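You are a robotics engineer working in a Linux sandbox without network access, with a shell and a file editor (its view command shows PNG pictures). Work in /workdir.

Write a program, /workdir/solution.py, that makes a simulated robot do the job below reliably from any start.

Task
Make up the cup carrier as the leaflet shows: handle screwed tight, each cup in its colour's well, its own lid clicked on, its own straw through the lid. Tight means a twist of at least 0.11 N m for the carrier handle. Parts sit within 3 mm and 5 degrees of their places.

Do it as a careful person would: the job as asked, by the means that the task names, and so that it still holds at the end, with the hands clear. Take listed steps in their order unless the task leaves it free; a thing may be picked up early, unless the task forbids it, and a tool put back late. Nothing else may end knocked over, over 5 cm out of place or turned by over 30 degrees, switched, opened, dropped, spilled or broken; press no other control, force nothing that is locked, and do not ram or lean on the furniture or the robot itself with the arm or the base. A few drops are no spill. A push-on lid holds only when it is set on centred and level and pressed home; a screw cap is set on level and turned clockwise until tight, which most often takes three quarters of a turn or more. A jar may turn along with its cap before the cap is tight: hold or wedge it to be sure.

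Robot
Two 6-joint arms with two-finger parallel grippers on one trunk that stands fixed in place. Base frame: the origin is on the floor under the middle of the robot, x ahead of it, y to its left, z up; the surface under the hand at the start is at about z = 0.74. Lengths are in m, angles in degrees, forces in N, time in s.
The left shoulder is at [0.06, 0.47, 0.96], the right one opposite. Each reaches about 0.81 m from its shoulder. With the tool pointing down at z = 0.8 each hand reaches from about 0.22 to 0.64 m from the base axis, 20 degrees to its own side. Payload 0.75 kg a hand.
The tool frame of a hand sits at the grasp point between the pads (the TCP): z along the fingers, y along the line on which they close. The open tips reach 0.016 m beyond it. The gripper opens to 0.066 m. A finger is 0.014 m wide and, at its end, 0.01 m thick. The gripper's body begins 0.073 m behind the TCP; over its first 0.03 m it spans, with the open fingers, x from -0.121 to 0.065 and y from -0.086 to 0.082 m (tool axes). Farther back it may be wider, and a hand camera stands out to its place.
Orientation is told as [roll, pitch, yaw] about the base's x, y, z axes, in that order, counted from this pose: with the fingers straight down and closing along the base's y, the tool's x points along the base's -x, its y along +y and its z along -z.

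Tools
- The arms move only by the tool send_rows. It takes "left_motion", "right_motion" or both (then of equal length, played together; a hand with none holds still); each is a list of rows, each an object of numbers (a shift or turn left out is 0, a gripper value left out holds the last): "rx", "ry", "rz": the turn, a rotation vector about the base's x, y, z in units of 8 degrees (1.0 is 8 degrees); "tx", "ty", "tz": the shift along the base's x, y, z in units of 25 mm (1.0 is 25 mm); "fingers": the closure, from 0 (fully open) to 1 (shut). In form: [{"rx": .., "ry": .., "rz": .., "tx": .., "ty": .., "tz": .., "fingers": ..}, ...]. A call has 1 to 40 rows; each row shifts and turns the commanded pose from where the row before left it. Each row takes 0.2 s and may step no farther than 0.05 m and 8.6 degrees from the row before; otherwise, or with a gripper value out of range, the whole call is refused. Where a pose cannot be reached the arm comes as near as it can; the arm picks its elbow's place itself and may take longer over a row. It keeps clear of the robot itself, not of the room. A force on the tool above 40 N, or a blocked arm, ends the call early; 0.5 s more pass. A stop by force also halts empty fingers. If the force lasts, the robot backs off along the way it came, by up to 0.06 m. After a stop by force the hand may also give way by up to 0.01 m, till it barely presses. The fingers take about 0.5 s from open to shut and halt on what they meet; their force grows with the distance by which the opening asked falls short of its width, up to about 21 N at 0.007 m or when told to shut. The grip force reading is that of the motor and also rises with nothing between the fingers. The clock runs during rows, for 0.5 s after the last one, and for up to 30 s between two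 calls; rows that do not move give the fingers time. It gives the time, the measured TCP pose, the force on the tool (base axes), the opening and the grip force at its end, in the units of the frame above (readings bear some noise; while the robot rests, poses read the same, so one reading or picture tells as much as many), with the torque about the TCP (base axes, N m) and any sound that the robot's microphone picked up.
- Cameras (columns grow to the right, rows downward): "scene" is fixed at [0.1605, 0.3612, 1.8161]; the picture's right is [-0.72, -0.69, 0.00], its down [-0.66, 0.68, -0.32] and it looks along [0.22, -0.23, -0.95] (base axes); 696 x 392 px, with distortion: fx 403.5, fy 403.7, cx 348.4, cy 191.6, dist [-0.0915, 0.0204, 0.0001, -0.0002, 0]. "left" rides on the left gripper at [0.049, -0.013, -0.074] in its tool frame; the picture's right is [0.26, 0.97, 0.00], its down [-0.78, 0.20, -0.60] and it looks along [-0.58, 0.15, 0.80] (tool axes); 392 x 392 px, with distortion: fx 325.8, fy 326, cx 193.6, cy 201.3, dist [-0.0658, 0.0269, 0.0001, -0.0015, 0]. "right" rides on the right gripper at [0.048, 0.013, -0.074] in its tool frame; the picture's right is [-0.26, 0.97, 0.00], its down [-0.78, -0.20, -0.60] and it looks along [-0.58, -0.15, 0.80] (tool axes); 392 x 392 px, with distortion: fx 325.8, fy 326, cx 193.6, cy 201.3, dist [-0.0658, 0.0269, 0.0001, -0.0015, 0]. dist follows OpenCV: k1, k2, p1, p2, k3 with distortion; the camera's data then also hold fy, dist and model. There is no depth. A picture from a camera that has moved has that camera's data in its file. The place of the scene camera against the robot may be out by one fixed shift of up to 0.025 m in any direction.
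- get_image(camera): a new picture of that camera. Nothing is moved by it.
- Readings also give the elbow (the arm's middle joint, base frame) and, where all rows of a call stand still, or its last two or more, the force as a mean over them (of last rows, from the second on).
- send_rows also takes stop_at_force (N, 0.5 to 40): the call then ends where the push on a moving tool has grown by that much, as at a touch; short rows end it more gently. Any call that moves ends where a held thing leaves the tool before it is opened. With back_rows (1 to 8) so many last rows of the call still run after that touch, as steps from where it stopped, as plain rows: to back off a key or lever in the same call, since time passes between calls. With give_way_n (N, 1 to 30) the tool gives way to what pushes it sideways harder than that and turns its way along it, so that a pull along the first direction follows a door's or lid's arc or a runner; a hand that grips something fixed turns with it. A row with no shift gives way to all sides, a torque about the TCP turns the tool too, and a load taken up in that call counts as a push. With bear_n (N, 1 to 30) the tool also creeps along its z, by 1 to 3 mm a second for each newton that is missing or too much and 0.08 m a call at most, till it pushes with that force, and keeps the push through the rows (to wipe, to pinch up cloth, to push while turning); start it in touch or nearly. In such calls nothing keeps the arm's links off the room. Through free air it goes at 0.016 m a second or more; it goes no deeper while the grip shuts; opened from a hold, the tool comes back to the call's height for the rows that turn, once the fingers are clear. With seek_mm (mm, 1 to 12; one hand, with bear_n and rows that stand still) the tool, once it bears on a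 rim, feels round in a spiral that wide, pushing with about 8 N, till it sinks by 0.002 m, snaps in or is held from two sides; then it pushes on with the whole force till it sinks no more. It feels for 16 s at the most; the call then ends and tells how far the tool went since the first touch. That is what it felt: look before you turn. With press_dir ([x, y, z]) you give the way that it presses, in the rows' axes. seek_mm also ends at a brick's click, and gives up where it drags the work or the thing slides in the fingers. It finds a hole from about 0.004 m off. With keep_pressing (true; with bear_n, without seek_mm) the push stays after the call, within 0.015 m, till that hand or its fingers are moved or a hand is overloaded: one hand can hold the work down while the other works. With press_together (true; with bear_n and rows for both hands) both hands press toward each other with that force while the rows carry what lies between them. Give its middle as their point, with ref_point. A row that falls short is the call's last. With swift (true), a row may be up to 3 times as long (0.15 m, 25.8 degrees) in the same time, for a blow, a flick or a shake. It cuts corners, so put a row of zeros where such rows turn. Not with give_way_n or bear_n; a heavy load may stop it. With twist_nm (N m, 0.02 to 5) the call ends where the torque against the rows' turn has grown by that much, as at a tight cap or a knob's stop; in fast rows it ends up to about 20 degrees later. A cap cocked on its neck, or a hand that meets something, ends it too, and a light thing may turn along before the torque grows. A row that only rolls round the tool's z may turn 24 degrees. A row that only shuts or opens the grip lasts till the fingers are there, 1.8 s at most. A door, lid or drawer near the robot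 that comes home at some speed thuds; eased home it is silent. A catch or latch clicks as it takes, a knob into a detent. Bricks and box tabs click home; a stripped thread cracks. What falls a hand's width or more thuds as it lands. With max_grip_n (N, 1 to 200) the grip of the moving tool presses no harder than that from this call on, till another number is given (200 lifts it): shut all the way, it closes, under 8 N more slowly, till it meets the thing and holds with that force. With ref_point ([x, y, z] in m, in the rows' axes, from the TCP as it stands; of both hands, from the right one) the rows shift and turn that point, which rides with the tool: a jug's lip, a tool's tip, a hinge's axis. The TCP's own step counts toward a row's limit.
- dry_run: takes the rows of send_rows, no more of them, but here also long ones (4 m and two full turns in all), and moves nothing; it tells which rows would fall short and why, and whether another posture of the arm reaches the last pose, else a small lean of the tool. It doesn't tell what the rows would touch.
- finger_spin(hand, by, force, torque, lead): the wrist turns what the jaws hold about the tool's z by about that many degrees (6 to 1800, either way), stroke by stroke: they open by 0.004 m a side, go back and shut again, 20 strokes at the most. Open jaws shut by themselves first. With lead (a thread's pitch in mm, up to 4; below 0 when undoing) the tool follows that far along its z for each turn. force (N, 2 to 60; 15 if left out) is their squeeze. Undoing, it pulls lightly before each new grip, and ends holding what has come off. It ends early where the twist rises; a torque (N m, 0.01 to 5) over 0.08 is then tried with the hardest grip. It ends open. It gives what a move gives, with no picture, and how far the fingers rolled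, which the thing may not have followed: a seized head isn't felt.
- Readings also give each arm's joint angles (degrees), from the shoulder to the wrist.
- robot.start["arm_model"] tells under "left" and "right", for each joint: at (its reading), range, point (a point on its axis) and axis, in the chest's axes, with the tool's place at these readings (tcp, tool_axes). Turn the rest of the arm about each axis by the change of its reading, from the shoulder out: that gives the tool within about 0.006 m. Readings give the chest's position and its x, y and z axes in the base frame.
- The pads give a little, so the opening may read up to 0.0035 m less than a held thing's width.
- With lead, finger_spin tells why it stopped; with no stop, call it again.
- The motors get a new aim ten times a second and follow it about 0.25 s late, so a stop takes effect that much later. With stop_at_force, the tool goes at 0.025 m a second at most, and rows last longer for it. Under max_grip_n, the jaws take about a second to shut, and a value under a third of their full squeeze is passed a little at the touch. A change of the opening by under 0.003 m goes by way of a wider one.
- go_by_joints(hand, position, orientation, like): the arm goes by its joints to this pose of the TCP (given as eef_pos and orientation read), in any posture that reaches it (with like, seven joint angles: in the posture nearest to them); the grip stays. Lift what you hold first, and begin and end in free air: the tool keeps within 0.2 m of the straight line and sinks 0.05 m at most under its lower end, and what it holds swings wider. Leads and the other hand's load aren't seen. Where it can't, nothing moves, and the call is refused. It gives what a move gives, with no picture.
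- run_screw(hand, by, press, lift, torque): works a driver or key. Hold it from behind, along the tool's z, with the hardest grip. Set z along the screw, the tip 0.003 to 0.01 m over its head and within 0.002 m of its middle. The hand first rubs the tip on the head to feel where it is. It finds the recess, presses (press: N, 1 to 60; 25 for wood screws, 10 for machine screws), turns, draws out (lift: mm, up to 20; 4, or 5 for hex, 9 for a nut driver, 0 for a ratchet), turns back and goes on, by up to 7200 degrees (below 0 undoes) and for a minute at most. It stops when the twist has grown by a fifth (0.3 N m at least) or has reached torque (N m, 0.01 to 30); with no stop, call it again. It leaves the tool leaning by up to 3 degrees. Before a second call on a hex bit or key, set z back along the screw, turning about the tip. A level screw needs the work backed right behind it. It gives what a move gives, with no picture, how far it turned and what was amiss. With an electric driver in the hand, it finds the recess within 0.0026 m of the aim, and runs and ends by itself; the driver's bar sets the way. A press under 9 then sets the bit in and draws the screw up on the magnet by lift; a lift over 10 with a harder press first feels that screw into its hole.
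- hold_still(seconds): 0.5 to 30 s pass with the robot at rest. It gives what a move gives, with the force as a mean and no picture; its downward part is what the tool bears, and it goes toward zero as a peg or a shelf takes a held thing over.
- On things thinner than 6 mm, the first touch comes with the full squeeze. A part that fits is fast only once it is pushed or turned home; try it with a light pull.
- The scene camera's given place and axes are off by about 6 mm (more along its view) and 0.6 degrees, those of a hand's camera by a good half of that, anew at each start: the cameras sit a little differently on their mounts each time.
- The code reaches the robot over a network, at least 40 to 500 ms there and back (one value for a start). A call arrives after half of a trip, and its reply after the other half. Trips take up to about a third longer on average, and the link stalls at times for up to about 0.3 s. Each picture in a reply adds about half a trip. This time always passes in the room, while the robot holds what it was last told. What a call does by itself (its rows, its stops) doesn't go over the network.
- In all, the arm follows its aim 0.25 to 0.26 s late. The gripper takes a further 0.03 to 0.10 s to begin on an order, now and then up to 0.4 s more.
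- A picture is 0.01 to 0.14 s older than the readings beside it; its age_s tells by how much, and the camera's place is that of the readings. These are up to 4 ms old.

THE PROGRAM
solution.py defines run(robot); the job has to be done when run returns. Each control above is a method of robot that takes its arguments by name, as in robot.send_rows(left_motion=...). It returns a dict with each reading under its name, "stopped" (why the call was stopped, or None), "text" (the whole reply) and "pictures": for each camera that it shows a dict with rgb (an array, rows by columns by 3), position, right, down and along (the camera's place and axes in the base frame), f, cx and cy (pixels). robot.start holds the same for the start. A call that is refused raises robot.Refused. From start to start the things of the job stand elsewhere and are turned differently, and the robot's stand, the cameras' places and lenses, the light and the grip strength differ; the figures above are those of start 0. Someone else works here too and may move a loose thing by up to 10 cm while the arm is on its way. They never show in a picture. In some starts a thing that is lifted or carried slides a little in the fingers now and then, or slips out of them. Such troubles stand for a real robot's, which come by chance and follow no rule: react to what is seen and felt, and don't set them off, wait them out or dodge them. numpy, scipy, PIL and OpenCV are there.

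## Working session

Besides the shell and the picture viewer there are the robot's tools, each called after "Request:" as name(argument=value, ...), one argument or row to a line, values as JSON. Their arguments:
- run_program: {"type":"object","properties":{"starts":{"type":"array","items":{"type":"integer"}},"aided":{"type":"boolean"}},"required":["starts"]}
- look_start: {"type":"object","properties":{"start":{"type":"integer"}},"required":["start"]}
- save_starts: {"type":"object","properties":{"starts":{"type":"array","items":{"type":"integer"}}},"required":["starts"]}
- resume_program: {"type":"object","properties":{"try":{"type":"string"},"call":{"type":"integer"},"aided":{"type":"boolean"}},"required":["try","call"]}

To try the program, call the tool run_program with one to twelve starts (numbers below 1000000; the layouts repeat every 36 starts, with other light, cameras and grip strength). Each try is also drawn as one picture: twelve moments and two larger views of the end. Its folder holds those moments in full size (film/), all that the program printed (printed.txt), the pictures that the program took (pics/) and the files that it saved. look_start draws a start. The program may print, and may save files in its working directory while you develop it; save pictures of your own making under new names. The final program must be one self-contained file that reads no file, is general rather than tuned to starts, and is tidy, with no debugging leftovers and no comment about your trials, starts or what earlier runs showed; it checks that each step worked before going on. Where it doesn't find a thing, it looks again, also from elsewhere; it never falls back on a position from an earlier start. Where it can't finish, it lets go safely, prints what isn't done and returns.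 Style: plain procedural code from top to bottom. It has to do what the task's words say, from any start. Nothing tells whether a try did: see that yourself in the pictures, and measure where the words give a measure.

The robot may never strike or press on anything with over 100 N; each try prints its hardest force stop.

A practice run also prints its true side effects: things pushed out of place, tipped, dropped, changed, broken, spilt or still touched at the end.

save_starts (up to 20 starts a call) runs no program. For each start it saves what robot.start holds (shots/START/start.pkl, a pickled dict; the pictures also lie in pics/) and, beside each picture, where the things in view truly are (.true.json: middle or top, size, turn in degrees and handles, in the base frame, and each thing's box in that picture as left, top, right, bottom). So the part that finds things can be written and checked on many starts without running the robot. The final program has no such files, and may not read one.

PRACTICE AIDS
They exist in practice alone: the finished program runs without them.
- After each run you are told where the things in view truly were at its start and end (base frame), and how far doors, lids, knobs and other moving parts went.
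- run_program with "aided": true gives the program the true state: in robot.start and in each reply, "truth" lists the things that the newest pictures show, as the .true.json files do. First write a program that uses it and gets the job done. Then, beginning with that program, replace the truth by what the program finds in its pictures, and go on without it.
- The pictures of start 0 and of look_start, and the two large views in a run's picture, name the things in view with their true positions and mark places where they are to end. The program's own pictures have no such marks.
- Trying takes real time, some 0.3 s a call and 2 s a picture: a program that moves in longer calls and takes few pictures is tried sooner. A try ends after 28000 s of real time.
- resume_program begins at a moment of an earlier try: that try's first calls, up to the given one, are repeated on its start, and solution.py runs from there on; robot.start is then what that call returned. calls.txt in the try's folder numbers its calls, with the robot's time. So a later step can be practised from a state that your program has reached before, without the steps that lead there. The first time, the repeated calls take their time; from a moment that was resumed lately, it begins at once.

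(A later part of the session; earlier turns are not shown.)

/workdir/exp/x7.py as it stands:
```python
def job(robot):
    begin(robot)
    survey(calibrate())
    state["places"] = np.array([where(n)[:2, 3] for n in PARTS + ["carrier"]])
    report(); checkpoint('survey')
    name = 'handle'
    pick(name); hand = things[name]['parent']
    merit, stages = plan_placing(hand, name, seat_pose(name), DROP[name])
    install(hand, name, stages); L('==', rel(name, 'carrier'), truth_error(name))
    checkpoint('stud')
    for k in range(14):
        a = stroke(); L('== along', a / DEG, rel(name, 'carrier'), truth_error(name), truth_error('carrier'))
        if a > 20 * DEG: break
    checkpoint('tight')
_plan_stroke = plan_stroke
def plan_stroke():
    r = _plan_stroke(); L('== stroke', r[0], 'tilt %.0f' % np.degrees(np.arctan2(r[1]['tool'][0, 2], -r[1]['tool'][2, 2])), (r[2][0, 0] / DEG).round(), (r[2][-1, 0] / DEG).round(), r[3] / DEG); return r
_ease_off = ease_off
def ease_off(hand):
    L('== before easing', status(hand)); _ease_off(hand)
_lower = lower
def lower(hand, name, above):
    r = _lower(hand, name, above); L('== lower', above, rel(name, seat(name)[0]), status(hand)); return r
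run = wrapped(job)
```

```bash
cd /workdir; ls; wc -l src/*.py dev/wrap.py exp/x7.py; cat src/a_base.py
```

```text
build.py
dev
exp
kin.py
mont.py
pics
runs
shots
solution.py
src
start0
sub.py
v
  357 src/a_base.py
  386 src/b_vision.py
  326 src/c_motion.py
  199 src/d_survey.py
  174 src/e_grasp.py
  255 src/f_skills.py
   87 dev/wrap.py
   24 exp/x7.py
 1808 total
"""Make up the cup carrier: handle, cups, lids and straws, in the leaflet's order.

The joint readings are some degrees off, so one Kalman filter holds the errors of the arms and
cameras together with the poses of all things, and is fed with outlines found in the pictures.
Grasps, views and paths are planned against that model.

Lengths are in m and angles in radians. Poses are 4 x 4 frames; a thing's frame lies at its foot,
with z along its axis. Small motions are 6-vectors: shift, then turn.
"""
import cv2
import numpy as np
from scipy.spatial.transform import Rotation

HANDS = ("left", "right")
OTHER = {"left": "right", "right": "left"}
COLOURS = ("red", "green", "blue")
PLAIN, RED, GREEN, BLUE, WOOD, DARK, RUBBER = range(7)
LABELS = {"red": RED, "green": GREEN, "blue": BLUE}
TABLE = 0.74
DEG = np.pi / 180
UP = np.array([0.0, 0.0, 1.0])

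state = {}    # the robot, its last reply and the filter
arms = {}     # per hand: readings, command and the model of the joints' lag
things = {}   # per camera or thing: its parent, its pose on it and its shape
fixtures = {}  # things that are not tracked, but stand in the way
keep_out = {}  # spaces that the arms stay out of
chance = np.random.default_rng(1)


class Setback(Exception):
    """A step did not work out; the text says which."""


# ---------------------------------------------------------------- frames

inverse = np.linalg.inv


def norm(vectors):
    return np.sqrt((vectors * vectors).sum(-1))


def unit(vectors):
    return vectors / (norm(vectors)[..., None] + 1e-12)


def frame(rotation, position):
    shape = np.broadcast_shapes(np.shape(rotation)[:-2], np.shape(position)[:-1])
    pose = np.zeros(shape + (4, 4))
    pose[..., :3, :3], pose[..., :3, 3], pose[..., 3, 3] = rotation, position, 1
    return pose


def shift(x=0.0, y=0.0, z=0.0):
    return frame(np.eye(3), np.stack(np.broadcast_arrays(x, y, z), -1))


def turn(axis, angle):
    pose = frame(np.eye(3), np.zeros(np.shape(angle) + (3,)))
    i, j = (axis + 1) % 3, (axis + 2) % 3
    pose[..., i, i] = pose[..., j, j] = np.cos(angle)
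    pose[..., j, i], pose[..., i, j] = np.sin(angle), -np.sin(angle)
    return pose


def pointing(axis, position):
    """The frame at position whose z is turned onto axis by the shortest way."""
    half = unit(unit(axis) + [1e-6, 0, 1])
    rotation = (2 * half[..., :, None] * half[..., None, :] - np.eye(3)) * [-1, -1, 1]
    return frame(rotation, position)


def put(pose, points):
    return points @ np.swapaxes(pose[..., :3, :3], -1, -2) + pose[..., None, :3, 3]


def twist(motion):
    return frame(Rotation.from_rotvec(motion[..., 3:]).as_matrix(), motion[..., :3])


def untwist(pose):
    return np.r_[pose[:3, 3], Rotation.from_matrix(pose[:3, :3]).as_rotvec()]


def adjoint(pose):
    """Carries a small motion from the axes of pose into those that pose is given in."""
    matrix = np.zeros((6, 6))
    matrix[:3, :3] = matrix[3:, 3:] = pose[:3, :3]
    matrix[:3, 3:] = np.cross(pose[:3, 3], pose[:3, :3], axis=0)
    return matrix


def spread(metres, degrees, about=np.eye(4)):
    """The covariance of a pose that may shift and turn this much along the axes of about."""
    root = adjoint(about) * np.r_[np.ones(3) * metres, np.ones(3) * degrees * DEG]
    return root @ root.T


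# ---------------------------------------------------------------- arms

SHOULDER = {"left": np.array([0.06, 0.47, 0.96]), "right": np.array([0.06, -0.47, 0.96])}
LINKS = [shift(), shift(), shift(0.06, 0, 0.3), shift(), shift(0, 0, 0.3), shift()]
AXES = [2, 1, 1, 2, 1, 2]
WRIST_TO_TCP = 0.1997
LOWEST = np.array([-110, -80, 25, -168, -98, -168]) * DEG
HIGHEST = np.array([110, 66, 165, 168, 116, 168]) * DEG
OPEN = 0.066


def links(hand, q):
    """The frames of the six joints and of the TCP."""
    frames = [shift(*SHOULDER[hand])]
    for k, (link, axis) in enumerate(zip(LINKS, AXES)):
        frames.append(frames[-1] @ link @ turn(axis, q[..., k]))
    return np.stack(frames[1:] + [frames[-1] @ shift(z=WRIST_TO_TCP)], -3)


def tool(hand, q):
    return links(hand, q)[..., 6, :, :]


def screws(frames):
    """The small motion, in base axes, that each joint gives the tool."""
    axes = frames[np.arange(6), :3, AXES]
    return np.c_[np.cross(frames[:6, :3, 3], axes), axes].T


def moments(frames):
    """Roughly the torque (N m) that the arm's own weight puts on each joint."""
    elbow, wrist, tcp = (frames[k, :3, 3] for k in (2, 4, 6))
    masses = [(2, 8, (frames[1, :3, 3] + elbow) / 2), (3, 9, (elbow + wrist) / 2), (6, 8, (wrist + tcp) / 2)]
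    motions = screws(frames)
    return -sum((np.arange(6) < carried_by) * weight * (motions[2] + np.cross(point, UP) @ motions[3:])
                for carried_by, weight, point in masses)


def joints_for(hand, pose, bend):
    """The joint angles for a tool pose, with the wrist bent down (1) or up (-1); NaN out of reach."""
    wrist = pose[..., :3, 3] - WRIST_TO_TCP * pose[..., :3, 2] - SHOULDER[hand]
    upper, lower, kink = np.hypot(0.06, 0.3), 0.3, np.arctan2(0.06, 0.3)
    cosine = (norm(wrist) ** 2 - upper ** 2 - lower ** 2) / (2 * upper * lower)
    elbow = np.arccos(np.where(np.abs(cosine) < 1, cosine, np.nan))
    waist = np.arctan2(wrist[..., 1], wrist[..., 0])
    shoulder = (np.arctan2(norm(wrist[..., :2]), wrist[..., 2])
                - np.arctan2(lower * np.sin(elbow), upper + lower * np.cos(elbow)))
    rest = turn(1, -shoulder - elbow) @ turn(2, -waist) @ pose
    return np.stack([waist, shoulder - kink, elbow + kink,
                     np.arctan2(bend * rest[..., 1, 2], bend * rest[..., 0, 2]),
                     bend * np.arccos(np.clip(rest[..., 2, 2], -1, 1)),
                     np.arctan2(bend * rest[..., 2, 1], -bend * rest[..., 2, 0])], -1)


def within_limits(hand, q):
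    reading = q - state["x"][SLOTS[hand]][:6]
    return ((reading > LOWEST) & (reading < HIGHEST)).all(-1)


# ---------------------------------------------------------------- shapes

def round_part(label, profile, x=0.0, y=0.0, sides=64):
    """A convex part turned from a profile of (height, radius)."""
    angles = (np.arange(sides) + 0.5) * 2 * np.pi / sides
    points = np.array([[x + r * np.cos(a), y + r * np.sin(a), z] for z, r in profile for a in angles])
    radius, low, high = max(r for _, r in profile), profile[0][0], profile[-1][0]
    return dict(label=label, points=points, centre=shift(x, y, (low + high) / 2),
                size=np.array([radius, radius, (high - low) / 2, radius]))


def box_part(label, length, width, height):
    half = np.array([length, width, height]) / 2
    corners = np.array([[x, y, z] for z in (0, 2) for x in (-1, 1) for y in (-1, 1)])
    return dict(label=label, points=corners * half, centre=shift(z=half[2]), size=np.r_[half, length + width])


def block(x, y, top):
    """A solid that fills the ranges x and y from the floor up to top."""
    return shift(np.mean(x), np.mean(y)), [box_part(DARK, np.ptp(x), np.ptp(y), top)]


BOARD = 0.008       # the thickness of the boards on the table
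PLATE = 0.0135      # the carrier's thickness
WELL_TOP = 0.046
STUD_TOP = 0.028
CUP = 0.118
LID = 0.022
STRAW = 0.175
SOCKET = 0.048      # the height of the sockets in which the straws stand
KNOB = 0.18         # the height of the knob's middle on the handle
WELLS = {colour: 0.0625 * np.array([np.cos(angle * DEG), np.sin(angle * DEG)])
         for colour, angle in zip(COLOURS, (-150, -30, 90))}

# The corners of a finger in the tool's frame, when shut.
FINGER = np.array([[x, y, 0.0157] for x in (-0.0012, 0.0088) for y in (0, 0.00175)]
                  + [[x, y, -0.04] for x in (-0.0204, 0.02) for y in (0.0052, 0.0258)])

SHAPES = {
    "open fingers": [dict(box_part(RUBBER, 0.001, 0.001, 0.001), points=(FINGER + [0, OPEN / 2, 0]) * [1, side, 1]) for side in (1, -1)],
    "carrier": [round_part(WOOD, [(0, 0.0957), (0.002, 0.097), (PLATE, 0.097)])]
    + [round_part(LABELS[c], [(PLATE, 0.029), (WELL_TOP, 0.029)], *WELLS[c]) for c in COLOURS],
    "handle": [round_part(WOOD, [(0.1643, 0.0162), (0.1946, 0.0162), (0.2, 0.0123)], sides=8),
               round_part(DARK, [(0, 0.01), (0.02, 0.01)]),    # the foot mirrors its surroundings and shows no outline
               round_part(PLAIN, [(0.015, 0.005), (0.166, 0.005)])],
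    "tray": [box_part(RED, 0.17, 0.14, 0.03)],
}
SOCKETS = {"red": (0.01, 0.005), "green": (0.1, 0.07), "blue": (0.01, 0.075), "handle": (0.1, -0.05)}
RACK = [round_part(PLAIN, [(0, radius), (SOCKET, radius)], *place) for radius, place in zip((0.007, 0.007, 0.007, 0.015), SOCKETS.values())]
for colour, label in LABELS.items():
    SHAPES[colour + " cup"] = [round_part(label, [(0, 0.0202), (0.113, 0.0245)]),
                               round_part(label, [(0.113, 0.026), (CUP, 0.026)])]
    SHAPES[colour + " lid"] = [round_part(label, [(0, 0.0295), (0.011, 0.0295)]),
                               round_part(label, [(0.011, 0.011), (LID, 0.011)])]
    SHAPES[colour + " straw"] = [round_part(label, [(0, 0.004), (STRAW, 0.004)], sides=32)]


def kind(name):
    return name.split()[-1]


def wobble(name, metres, degrees):
    """The covariance of a thing that may have moved about its middle.

    The carrier stays flat on the table, and the facets of the handle's knob may face any way.
    """
    if name == "carrier":
        return spread(np.array([metres, metres, 0.0003]), np.array([0.1, 0.1, degrees]))
    return spread(metres, np.array([degrees, degrees, 15 if name == "handle" else degrees]), SHAPES[name][0]["centre"])


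def solids(placed):
    """Stacks the parts of {name: (pose, parts)}; each part counts as a box cut by a cylinder."""
    rows = [(name, index, pose @ part["centre"], part["size"], part["label"])
            for name, (pose, parts) in placed.items() for index, part in enumerate(parts)]
    names, indices, poses, sizes, labels = (np.array(column) for column in zip(*rows))
    return dict(name=names, index=indices, into=inverse(poses), size=sizes, label=labels)


def distances(bodies, points):
    """The signed distance of each point (columns) from each solid (rows)."""
    into = bodies["into"].astype(np.float32)
    x, y, z = np.abs(into[:, :3, :3] @ points.T.astype(np.float32) + into[:, :3, 3:]).transpose(1, 0, 2)
    half_x, half_y, half_z, radius = bodies["size"].T[:, :, None].astype(np.float32)
    across = np.maximum(np.maximum(x - half_x, y - half_y), np.sqrt(x * x + y * y) - radius)
    along = z - half_z
    return np.sqrt(np.maximum(across, 0) ** 2 + np.maximum(along, 0) ** 2) + np.minimum(np.maximum(across, along), 0)


def ray_hits(bodies, eye, points, margin):
    """Where the rays from eye enter each solid: 1 at the point, infinite where they miss."""
    start = put(bodies["into"], eye[None])
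    way = put(bodies["into"], points) - start + 1e-12
    size = bodies["size"][:, None] + margin
    reach = size[..., :3] * np.sign(way)
    a, b = (way[..., :2] ** 2).sum(-1), (way * start)[..., :2].sum(-1)
    square = b * b - a * ((start[..., :2] ** 2).sum(-1) - size[..., 3] ** 2)
    root = np.sqrt(np.maximum(square, 0))
    enter = np.maximum(((-reach - start) / way).max(-1), (-b - root) / a)
    leave = np.minimum(((reach - start) / way).min(-1), (-b + root) / a)
    return np.where((square > 0) & (enter < leave) & (leave > 0), enter, np.inf)


# ---------------------------------------------------------------- the filter

CAMERAS = ("left camera", "right camera", "scene camera")
SLOTS = {hand: slice(18 * k, 18 * k + 18) for k, hand in enumerate(HANDS)}
SLOTS.update({name: slice(36 + 6 * k, 42 + 6 * k) for k, name in enumerate(CAMERAS + tuple(SHAPES))})
STATES = 36 + 6 * (len(CAMERAS) + len(SHAPES))

# An arm's true angles: its readings + a fixed offset + sag under its weight + slack that comes and goes.
OFFSET = np.array([2, 2, 2, 4, 4, 4]) * DEG
SAG = np.array([0.01, 0.1, 0.1, 0.5, 0.5, 0.01]) * DEG
SLACK = np.array([0.04, 0.04, 0.04, 0.08, 0.08, 0.08]) * DEG


def joint_error(hand, reading):
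    offset, sag, slack = state["x"][SLOTS[hand]].reshape(3, 6)
    return offset + sag * moments(links(hand, reading)) + slack


def joints(hand):
    """The arm's true joint angles now."""
    return arms[hand]["reading"] + joint_error(hand, arms[hand]["reading"])


def readings():
    return {hand: arms[hand]["reading"] for hand in HANDS}


def locate(name, at=None):
    """The pose of a hand, camera or thing at the given readings, and its derivative by the filter's state."""
    derivative = np.zeros((6, STATES))
    if name is None:
        return np.eye(4), derivative
    if name in HANDS:
        reading = (at or readings())[name]
        frames = links(name, reading + joint_error(name, reading))
        motions = screws(frames)
        derivative[:, SLOTS[name]] = np.c_[motions, motions * moments(frames), motions]
        return frames[6], derivative
    parent, derivative = locate(things[name]["parent"], at)
    pose = parent @ things[name]["base"] @ twist(state["x"][SLOTS[name]])
    derivative[:, SLOTS[name]] = adjoint(pose)
    return pose, derivative


def where(name):
    return locate(name)[0]


def attach(name, parent, pose, doubt):
    """From now on name, which is at pose within the covariance doubt, rides on parent."""
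    things[name] = dict(parent=parent, base=inverse(where(parent)) @ pose)
    slot = SLOTS[name]
    state["x"][slot] = state["P"][slot] = state["P"][:, slot] = 0
    loosen(name, doubt)


def loosen(name, doubt):
    state["P"][SLOTS[name], SLOTS[name]] += doubt


def fade_slack(hand, moved):
    kept = 0.95 * np.exp(-moved / 0.7)
    slot = slice(SLOTS[hand].start + 12, SLOTS[hand].stop)
    state["x"][slot] *= kept
    state["P"][slot] *= kept
    state["P"][:, slot] *= kept
    state["P"][slot, slot] += np.diag(SLACK ** 2) * (1 - kept ** 2)


def gain(covariance, derivative, noise):
    """The Kalman gain, and the covariance of the surprise."""
    expected = derivative @ covariance @ derivative.T + noise
    return np.linalg.solve(expected, derivative @ covariance).T, expected


def feed(derivative, surprise, noise):
    """Updates the filter with a measurement."""
    weights, expected = gain(state["P"], derivative, noise)
    state["x"] += weights @ surprise
    state["P"] -= weights @ expected @ weights.T


def align(name, pose, metres, degrees):
    """Tells the filter that a thing is at pose, within these doubts along the thing's axes."""
    now, derivative = locate(name)
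    feed(adjoint(inverse(now)) @ derivative, untwist(inverse(now) @ pose), spread(metres, degrees))


def present():
    return [name for name in SHAPES if name in things]


def surroundings(skip=(), more=None):
    """All known things and fixtures, and any more that are given, as solids."""
    placed = {name: (where(name), SHAPES[name]) for name in present()} | fixtures | (more or {})
    return solids({name: entry for name, entry in placed.items() if name not in skip})
```

```bash
cd /workdir; cat src/b_vision.py
```

```text
# ---------------------------------------------------------------- pictures

EDGE_NOISE = 0.5    # px, of one point of an outline
EDGE_BIAS = 0.25    # px, common to all its points
SHAPE_NOISE = spread(0.0001, 0.05)


def colour_cast(rgb):
    """The logarithm of red and blue over green on the picture's white surfaces."""
    pixels = cv2.resize(rgb, None, fx=0.25, fy=0.25, interpolation=cv2.INTER_AREA).reshape(-1, 3) + 1.0
    tints = np.log(pixels[:, [0, 2]] / pixels[:, [1]])
    tints = tints[(pixels.max(1) > 50) & (np.abs(tints + [0, 0.05]) < 0.25).all(1)]
    if len(tints) < 100:
        return np.zeros(2)
    cast = np.array([np.median(tints[:, 0]), np.percentile(tints[:, 1], 70)])
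    for _ in range(5):
        away = norm(tints - cast)
        cast = np.median(tints[away <= max(0.06, away.min())], 0)
    return cast


def colour_labels(rgb):
    smooth = cv2.GaussianBlur(rgb, (0, 0), 0.6).clip(0) + 4
    redness, blueness = np.log(smooth[..., 0] / smooth[..., 1]), np.log(smooth[..., 2] / smooth[..., 1])
    labels = np.full(redness.shape, PLAIN, np.uint8)
    labels[smooth.max(2) < 42] = DARK
    labels[(redness > 0.17) & (blueness < -0.12)] = WOOD
    labels[(redness > 0.25) & (blueness > -0.33 * redness - 0.02)] = RED
    labels[(redness < -0.17) & (blueness < -0.1)] = GREEN
    labels[(blueness > 0.22) & (redness < 0.1)] = BLUE
    labels[smooth.max(2) < 20] = DARK
    return labels


def to_pixels(picture, points):
    return points[..., :2] / points[..., 2:] * picture["focal"] + picture["middle"]


def robot_depth(picture):
    """For each pixel, about how far off the robot itself is there; infinite where it does not show."""
    patches, into = [], inverse(picture["pose"])
    angles = np.arange(12) * np.pi / 6
    for hand in HANDS:
        q, gap = picture["at"][hand] + joint_error(hand, picture["at"][hand]), arms[hand]["gap"]
        own = things[picture["camera"]]["parent"] == hand
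        for side in (1, -1):
            corners = put(into @ tool(hand, q), (FINGER + [0, gap / 2, 0]) * [1, side, 1])
            patches += [(0 if own else corners[:, 2].mean() - 0.02, corners)]
        centres, radii = arm_balls(hand, q, gap)
        for centre, radius in zip(put(into, centres), radii):
            if radius > 0.01 and not own:
                ring = put(pointing(centre, centre), np.c_[np.cos(angles), np.sin(angles), 0 * angles] * (1.2 * radius))
                patches.append((centre[2], ring))
    depth = np.full(picture["shape"], np.inf, np.float32)
    for distance, corners in sorted(patches, key=lambda patch: -patch[0]):
        if corners[:, 2].min() > 0.005:
            cv2.fillConvexPoly(depth, cv2.convexHull(to_pixels(picture, corners).round().astype(np.int32)), float(distance))
    return cv2.erode(depth, np.ones((7, 7), np.uint8))


def bare_picture(camera, at):
    """What is known of a picture before it is taken at the given readings."""
    picture = dict(state["lenses"][camera], camera=camera, at=at, pose=locate(camera, at)[0])
    return picture | dict(robot=robot_depth(picture))


def develop(camera, shot):
    """Undistorts and white-balances a shot, and labels its colours."""
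    picture = bare_picture(camera, readings())
    state["casts"][camera].append(colour_cast(shot["rgb"]))
    red, blue = np.median(state["casts"][camera], 0)
    matrix = np.array([[shot["f"], 0, shot["cx"]], [0, shot["fy"], shot["cy"]], [0, 0, 1]])
    maps = cv2.initUndistortRectifyMap(matrix, np.array(shot["dist"]), None, matrix, picture["shape"][::-1], cv2.CV_32FC1)
    balanced = (shot["rgb"] * np.exp([-red, 0, -blue])).astype(np.float32)
    picture["rgb"] = cv2.remap(balanced, *maps, cv2.INTER_CUBIC)
    picture["labels"] = colour_labels(picture["rgb"])
    picture["labels"][(picture["robot"] < np.inf) & (picture["labels"] == PLAIN) | (picture["robot"] == 0)] = DARK
    return picture


def shoot(camera):
    source = camera.split()[0]
    return develop(camera, state["robot"].get_image(camera=source)["pictures"][source])


# ---------------------------------------------------------------- outlines

def in_view(picture, points, border=5):
    pixels = to_pixels(picture, points)
    return (points[..., 2] > 0.03) & ((pixels > border) & (pixels < np.array(picture["shape"][::-1]) - border)).all(-1)


def shows(picture, points):
    """Which points (base frame) lie in the picture and are not hidden by the robot."""
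    seen = put(inverse(picture["pose"]), points)
    shown = in_view(picture, seen)
    columns, rows = to_pixels(picture, seen[shown]).astype(int).T
    shown[shown] = picture["robot"][rows, columns] > seen[shown, 2]
    return shown


def outline(name, pose, picture, others):
    """Points on the visible outline of a thing, in its own frame, with their outward normals and labels."""
    view = inverse(picture["pose"]) @ pose
    found = [(np.zeros((0, 3)), np.zeros((0, 2)), np.zeros(0, int))]
    for index, part in enumerate(SHAPES[name]):
        corners = part["points"]
        seen = put(view, corners)
        flat = (seen[:, :2] / seen[:, 2:].clip(0.02) * picture["focal"]).astype(np.float32)
        ring = cv2.convexHull(flat, returnPoints=False)[:, 0]
        after = np.roll(ring, -1)
        sides = flat[after] - flat[ring]
        ends = np.cumsum(norm(sides) + 1e-6)
        along = np.arange(1.0, ends[-1], max(3, ends[-1] / 250))
        side = np.searchsorted(ends, along)
        back = ((ends[side] - along) / (norm(sides)[side] + 1e-6))[:, None]
        points = corners[ring[side]] * back + corners[after[side]] * (1 - back)
        keep = in_view(picture, put(view, points)) & (np.minimum(seen[ring, 2], seen[after, 2])[side] > 0.02)
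        found.append((points[keep], unit(sides[side, ::-1] * [1, -1])[keep], np.full(keep.sum(), index)))
    points, normals, indices = (np.concatenate(column) for column in zip(*found))
    labels = np.array([part["label"] for part in SHAPES[name]])[indices]
    columns, rows = to_pixels(picture, put(view, points)).round().astype(int).T
    clear = (picture["robot"][rows, columns] > put(view, points)[:, 2]) & (labels != DARK)
    eye, placed = picture["pose"][:3, 3], put(pose, points)
    if kind(name) == "straw" and pose[2, 2] > 0.9:
        clear &= placed[:, 2] > TABLE + SOCKET + 0.005
    beside = placed + np.c_[normals / picture["focal"], 0 * indices] @ picture["pose"][:3, :3].T * 2.5 * norm(placed - eye)[:, None]
    for bodies, own in ((solids({name: (pose, SHAPES[name])}), True), (others, False)):
        foreign = (bodies["index"][:, None] != indices) | (not own)
        hidden = ray_hits(bodies, eye, placed, -0.0005) < 1
        hits = ray_hits(bodies, eye, beside, 0)
        blends = (bodies["label"][:, None] == labels) & (labels != PLAIN) & (hits < np.inf)
        clear &= ~(foreign & (hidden | blends | (hits < 0.97))).any(0)
    return points[clear], normals[clear], labels[clear]


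def find_edges(picture, pixels, normals, labels, reach):
    """Searches along each normal for the edge where the label ends; gives offsets, finds and uncovered points."""
    steps = np.arange(-reach - 3, reach + 3.01, 0.5)
    lines = (pixels[:, None] + steps[:, None] * normals[:, None]).astype(np.float32)
    rgb = cv2.remap(picture["rgb"], lines[..., 0], lines[..., 1], cv2.INTER_CUBIC)
    seen = cv2.remap(picture["labels"], lines[..., 0], lines[..., 1], cv2.INTER_NEAREST, borderValue=DARK)
    rgb -= rgb.mean(2, keepdims=True) * np.where(labels == PLAIN, 0, 0.8)[:, None, None]    # shadows count for little
    slope = np.pad(norm(rgb[:, 2:] - rgb[:, :-2]), ((0, 0), (1, 1)))

    def near(values, *offsets):
        return sum(values[:, 6 + k:len(steps) - 6 + k] * 1.0 for k in offsets) / len(offsets)

    mine, dark = seen == labels[:, None], seen == DARK
    ending = np.where(labels[:, None] == PLAIN, near(mine, -3) * 0.6 + near(~mine, 4) * 0.4,
                      near(mine, -1, -2, -3) - near(mine, 4, 5, 6))
    score = ((near(slope, 0) >= near(slope, -1)) & (near(slope, 0) > near(slope, 1)) & (near(slope, 0) > 2.5)
             & (ending > 0.5) & (near(dark, 4, 5, 6) < 0.5))
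    score = score * ending * np.sqrt(near(slope, 0)) * np.exp(-0.5 * (steps[6:-6] / reach) ** 2)
    rows, best = np.arange(len(pixels)), score.argmax(1)
    before, peak, beyond = (slope[rows, best + k] for k in (5, 6, 7))
    offsets = steps[best + 6] + 0.25 * (before - beyond) / np.minimum(before - 2 * peak + beyond, -1e-6)
    return offsets, score[rows, best] > 0, ~dark[:, np.abs(steps) < 4].any(1)


def edge_derivative(picture, pose, points, normals):
    """How far outline points move along their normals, in px, for a small motion of the thing."""
    view = inverse(picture["pose"]) @ pose
    seen = put(view, points)
    across = normals * picture["focal"] / seen[:, 2:]
    way = np.c_[across, -(across * seen[:, :2]).sum(1) / seen[:, 2]] @ view[:3, :3]
    return np.c_[way, np.cross(points, way)]


def condense(derivative, misses, weights):
    """Boils many edge points down to six equations of unit noise, allowing for a common bias of the edges."""
    rows = np.c_[np.ones(len(misses)), derivative, misses] * (np.sqrt(weights) / EDGE_NOISE)[:, None]
    triangle = np.linalg.qr(np.vstack([rows, np.diag([1 / EDGE_BIAS] + [0] * 7)]), mode="r")
    return triangle[1:7, 1:7], triangle[1:7, 7]


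def fit(name, guess, doubt, pictures, reach):
    """Lays a thing's outline on the edges in the pictures, starting reach px around the guess.

    Gives the pose, its equations, the number of outline points in plain view and the share that fits.
    """
    pose, others, firmness = guess, surroundings([name]), inverse(doubt)
    for reach in np.r_[np.geomspace(max(reach, 3), 2.5, 2 + int(reach / 4)), 2.5]:
        matches = []
        for picture in pictures:
            points, normals, labels = outline(name, pose, picture, others)
            if len(points):
                pixels = to_pixels(picture, put(inverse(picture["pose"]) @ pose, points))
                offsets, found, bare = find_edges(picture, pixels, normals, labels, round(2 * reach) / 2)
                matches.append((picture, points, normals, (pixels * normals).sum(1) + offsets, found, bare, labels))
        if not matches:
            return dict(pose=guess, seen=0, share=0.0)
        found, bare, labels = (np.concatenate([match[k] for match in matches]) for k in (4, 5, 6))
        for scale in (reach / 2, reach / 4, max(reach / 8, 0.5)):
            misses = np.concatenate([(to_pixels(picture, put(inverse(picture["pose"]) @ pose, points)) * normals).sum(1) - edges
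                                     for picture, points, normals, edges, *_ in matches])
            derivative = np.vstack([edge_derivative(match[0], pose, *match[1:3]) for match in matches])
            weights = found / (1 + (misses / scale) ** 2) * np.where(labels == PLAIN, min(0.7, 5 / reach ** 2), 1)
            matrix, rest = condense(derivative, misses, weights)
            step = -np.linalg.solve(matrix.T @ matrix + firmness, matrix.T @ rest + firmness @ untwist(inverse(guess) @ pose))
            pose, rest, misses = pose @ twist(step), rest + matrix @ step, misses + derivative @ step
    counts = bare * np.where(labels == PLAIN, 0.3, 1)
    nearness = min(norm((picture["pose"] - pose @ SHAPES[name][0]["centre"])[:3, 3]) for picture in pictures)
    share = counts @ (found & (np.abs(misses) < np.clip(0.2 / nearness, 1, 2))) / max(counts.sum(), 1)
    return dict(pose=pose, matrix=matrix, rest=rest, seen=counts.sum(), share=share)


def observe(name, picture, guess=None, widest=16):
    """Feeds the filter with a thing's outline. True if it is there, False if not, None if it is hidden."""
    picture["pose"], eye_derivative = locate(picture["camera"], picture["at"])
    pose, derivative = locate(name, picture["at"])
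    derivative = adjoint(inverse(pose)) @ (derivative - eye_derivative)
    points, normals, _ = outline(name, pose, picture, surroundings([name]))
    if len(points) < 15:
        return None
    doubt = derivative @ state["P"] @ derivative.T + wobble(name, 0.0015, 1)
    moves = edge_derivative(picture, pose, points, normals)
    reach = np.clip(2.5 * np.sqrt(((moves @ doubt) * moves).sum(1).mean()), 3, widest)
    result = fit(name, pose if guess is None else guess, doubt, [picture], reach)
    if result["seen"] < 15:
        return None
    if result["share"] < 0.55:
        return False
    matrix = result["matrix"]
    surprise = -result["rest"] - matrix @ untwist(inverse(result["pose"]) @ pose)
    noise = np.eye(6) + matrix @ SHAPE_NOISE @ matrix.T
    if guess is None and surprise @ np.linalg.solve(gain(state["P"], matrix @ derivative, noise)[1], surprise) > 30:
        if result["share"] < 0.7 or result["seen"] < 30:
            return None
        loosen(name, wobble(name, 0.003, 1.5))
    feed(matrix @ derivative, surprise, noise)
    return True


def glance(camera):
    """Takes a picture and tells for each known thing what observe made of it."""
    picture = shoot(camera)
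    return {name: observe(name, picture) for name in present()}


# ---------------------------------------------------------------- finding things

def occupancy(points, label, pictures):
    """For each point, the share of the pictures that show the label there; other things may hide it."""
    flat = points.reshape(-1, 3).T.astype(np.float32)
    yes, total = np.zeros(flat.shape[1], np.float32), np.full(flat.shape[1], 0.4, np.float32)
    worth = np.array([1, 0.3, 0.3, 0.3, 0.3, 0], np.float32)
    worth[label] = 1
    for picture in pictures:
        into = inverse(picture["pose"]).astype(np.float32)
        x, y, z = into[:3, :3] @ flat + into[:3, 3:]
        z = np.maximum(z, 1e-4)
        column, row = ((part / z * np.float32(focal) + np.float32(middle + 1.5)).clip(0, size + 1).astype(np.int32)
                       for part, focal, middle, size in zip((x, y), picture["focal"], picture["middle"], picture["shape"][::-1]))
        seen = np.pad(picture["labels"], 1, constant_values=DARK)[row, column]
        yes += seen == label
        total += worth[seen]
    return (yes / total).reshape(points.shape[:-1])


def likeness(name, poses, pictures):
    """How well a thing at each pose fills its colours in the pictures, with none of them around it."""
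    parts = [part for part in SHAPES[name] if part["label"] != PLAIN]
    parts = parts if name == "carrier" else parts[:1]
    count, score = 10 if name == "carrier" else 24, 0
    angles = np.arange(count) * 2.4
    for part in parts:
        ways = np.c_[np.cos(angles), np.sin(angles)]
        ways /= np.abs(ways).max(1, keepdims=True) if name == "tray" else 1
        skin = np.c_[ways, np.linspace(-0.9, 0.9, count)] * part["size"][:3]
        around = np.vstack([skin + np.c_[ways, 0 * angles] * 0.007, np.outer([-1, 1, 1, 1], UP) * (part["size"][2] + 0.016)])
        inside = skin * ([0.8, 0.8, 1] if part["size"][0] > 0.01 else [0, 0, 1])
        filled = occupancy(put(poses @ part["centre"], np.vstack([inside, around])), part["label"], pictures)
        score = score + filled[:, :count].mean(1) - 0.8 * filled[:, count:].mean(1)
    return score / len(parts)


def unexplained(picture, name):
    """The picture without the patches of colour that the other known things account for."""
    labels, pose = picture["labels"].copy(), locate(picture["camera"], picture["at"])[0]
    for other in present():
        for part in SHAPES[other] if other != name else []:
            corners = put(inverse(pose) @ locate(other, picture["at"])[0], part["points"])
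            if corners[:, 2].min() > 0.02:
                patch = np.zeros_like(labels)
                cv2.fillConvexPoly(patch, cv2.convexHull(to_pixels(picture, corners).round().astype(np.int32)), 1)
                labels[(cv2.dilate(patch, np.ones((9, 9), np.uint8)) > 0) & (labels == part["label"])] = DARK
    return picture | dict(labels=labels, pose=pose)


def coloured_points(label, pictures, top):
    """Points over the table, up to the height top, at which most pictures show this colour."""
    points = [np.zeros((0, 3))]
    for picture in pictures:
        pixels = np.argwhere(picture["labels"] == label)[:, ::-1]
        if len(pixels) > 20:
            rays = np.c_[(chance.choice(pixels, 6000) - picture["middle"]) / picture["focal"], np.ones(6000)] @ picture["pose"][:3, :3].T
            lengths = (chance.uniform(TABLE, top, 6000) - picture["pose"][2, 3]) / rays[:, 2]
            points.append((picture["pose"][:3, 3] + rays * lengths[:, None])[lengths > 0.05])
    points = np.vstack(points)
    points = points[((points[:, :2] > (0.15, -0.7)) & (points[:, :2] < (1.0, 0.95))).all(1)]
    points = points[occupancy(points, label, pictures) > 0.55]
    return chance.permutation(points[np.unique((points / 0.003).astype(int), axis=0, return_index=True)[1]])


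def candidates(name, pictures):
    """The few poses at which the colours in the pictures suit a thing best."""
    part, flat = SHAPES[name][0], name in ("carrier", "tray")
    height, radius, half = part["centre"][2, 3], part["size"][0], part["size"][2]
    points = coloured_points(part["label"], pictures, TABLE + height + half + (0 if flat else 0.04))[:1500]
    if len(points) == 0:
        return []
    apart = norm(points[:, None] - points)
    first = chance.integers(len(points), size=2500)
    second = ((apart[first] < 2 * part["size"][:3].max()) * chance.random(apart[first].shape)).argmax(1)
    upright = (chance.random(len(first)) < 0.4) | flat
    axes = np.where(upright[:, None], UP, points[first] - points[second] + 1e-6)
    poses = pointing(axes, (points[first] + points[second]) / 2) @ turn(2, chance.uniform(0, 2 * np.pi, len(first)))
    poses[upright, 2, 3] = TABLE + height + (0 if flat else 0.006)

    def rate(centres):
        """Their likeness, less a penalty for floating or sinking."""
        steep = np.abs(centres[:, 2, 2]).clip(0, 1)
        lowest = centres[:, 2, 3] - steep * height - np.sqrt(1 - steep ** 2) * radius - TABLE
        return likeness(name, centres @ inverse(part["centre"]), pictures) - 8 * (np.abs(lowest - 0.004) - 0.005).clip(0)

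    scores = rate(poses)
    best = np.argsort(-scores)[:60]
    poses, scores, each = poses[best], scores[best], np.arange(len(best))
    freedom = np.array([1, 1, 0, 0, 0, 20] if flat else [1, 1, 1, 15, 15, 0])
    for size in (0.01, 0.006, 0.004, 0.002, 0.0015, 0.001):
        steps = chance.normal(0, size, (len(best), 16, 6)) * freedom * (chance.random((len(best), 16, 6)) < 0.6)
        steps[:, 0] = 0
        trials = poses[:, None] @ twist(steps.reshape(-1, 6)).reshape(-1, 16, 4, 4)
        rated = rate(trials.reshape(-1, 4, 4)).reshape(-1, 16)
        poses, scores = trials[each, rated.argmax(1)], rated.max(1)
    distinct = []
    for pose in poses[np.argsort(-scores)]:
        if all(norm(pose[:3, 3] - other[:3, 3]) > 0.025 for other in distinct):
            distinct.append(pose)
    ends = [np.eye(4)] if flat else [np.eye(4), turn(0, np.pi)]
    guesses = [pose @ end @ inverse(part["centre"]) for pose in distinct[:4] for end in ends]
    if name == "handle":    # the knob alone tells little of where the rod points
        guesses += [pointing(np.array([np.cos(a), np.sin(a), 0.03]), distinct[0][:3, 3]) @ inverse(part["centre"])
                    for a in np.arange(0, 360, 6) * DEG if distinct[0][2, 3] < TABLE + 0.08]
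        guesses += [shift(*pose[:3, 3]) @ inverse(part["centre"]) for pose in distinct[:2]]
    return [guess for guess in guesses if guess[2, 2] > -0.7 or kind(name) == "cup"]


def rests(name, pose):
    """Whether a thing at this pose would lie on the table, on a board or on something else."""
    points = put(pose, np.vstack([part["points"] for part in SHAPES[name]]))
    lowest = points[:, 2].min() - TABLE
    return lowest > -0.008 and (lowest < 0.016 or abs(distances(surroundings([name, "leaflet"]), points).min()) < 0.004)


def search(name, pictures):
    """The pose at which the pictures show a thing, or None."""
    pictures = [unexplained(picture, name) for picture in pictures]
    centre = SHAPES[name][0]["centre"]
    best, best_score = None, 0.55
    for guess in candidates(name, pictures):
        middle = (guess @ centre)[None, :3, 3]
        showing = [picture for picture in pictures if shows(picture, middle)[0]]
        showing = sorted(showing, key=lambda picture: norm(picture["pose"][:3, 3] - middle[0]))[:5]
        pose = fit(name, guess, wobble(name, 0.005, 6), showing, 7)["pose"]
        results = [fit(name, pose, wobble(name, 0.003, 1), [picture], 5) for picture in showing]
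        score = sum(result["share"] * result["seen"] for result in results) / (sum(result["seen"] for result in results) + 15)
        if score > best_score and len(showing) > 1 and rests(name, pose):
            best, best_score = pose, score
    return best


def retrace(name, picture, doubt):
    """Like observe, for a thing that may have moved as far as the covariance doubt."""
    pose, bare = locate(name, picture["at"])[0], [unexplained(picture, name)]
    guesses = pose @ twist(chance.multivariate_normal(np.zeros(6), doubt, 2500) * chance.random((2500, 1)))
    guesses = [pose, *guesses[np.argsort(-likeness(name, guesses, bare))[:3]]]
    results = [fit(name, guess, wobble(name, 0.003, 3), bare, 10) for guess in guesses]
    scores = np.array([result["share"] * result["seen"] / (result["seen"] + 8) for result in results])
    if scores[1:].max() > max(scores[0] + 0.1, 0.6):
        attach(name, things[name]["parent"], results[scores.argmax()]["pose"], wobble(name, 0.004, 3))
        return observe(name, picture)
    return observe(name, picture, results[0]["pose"] if scores[0] > 0.7 else None)
```

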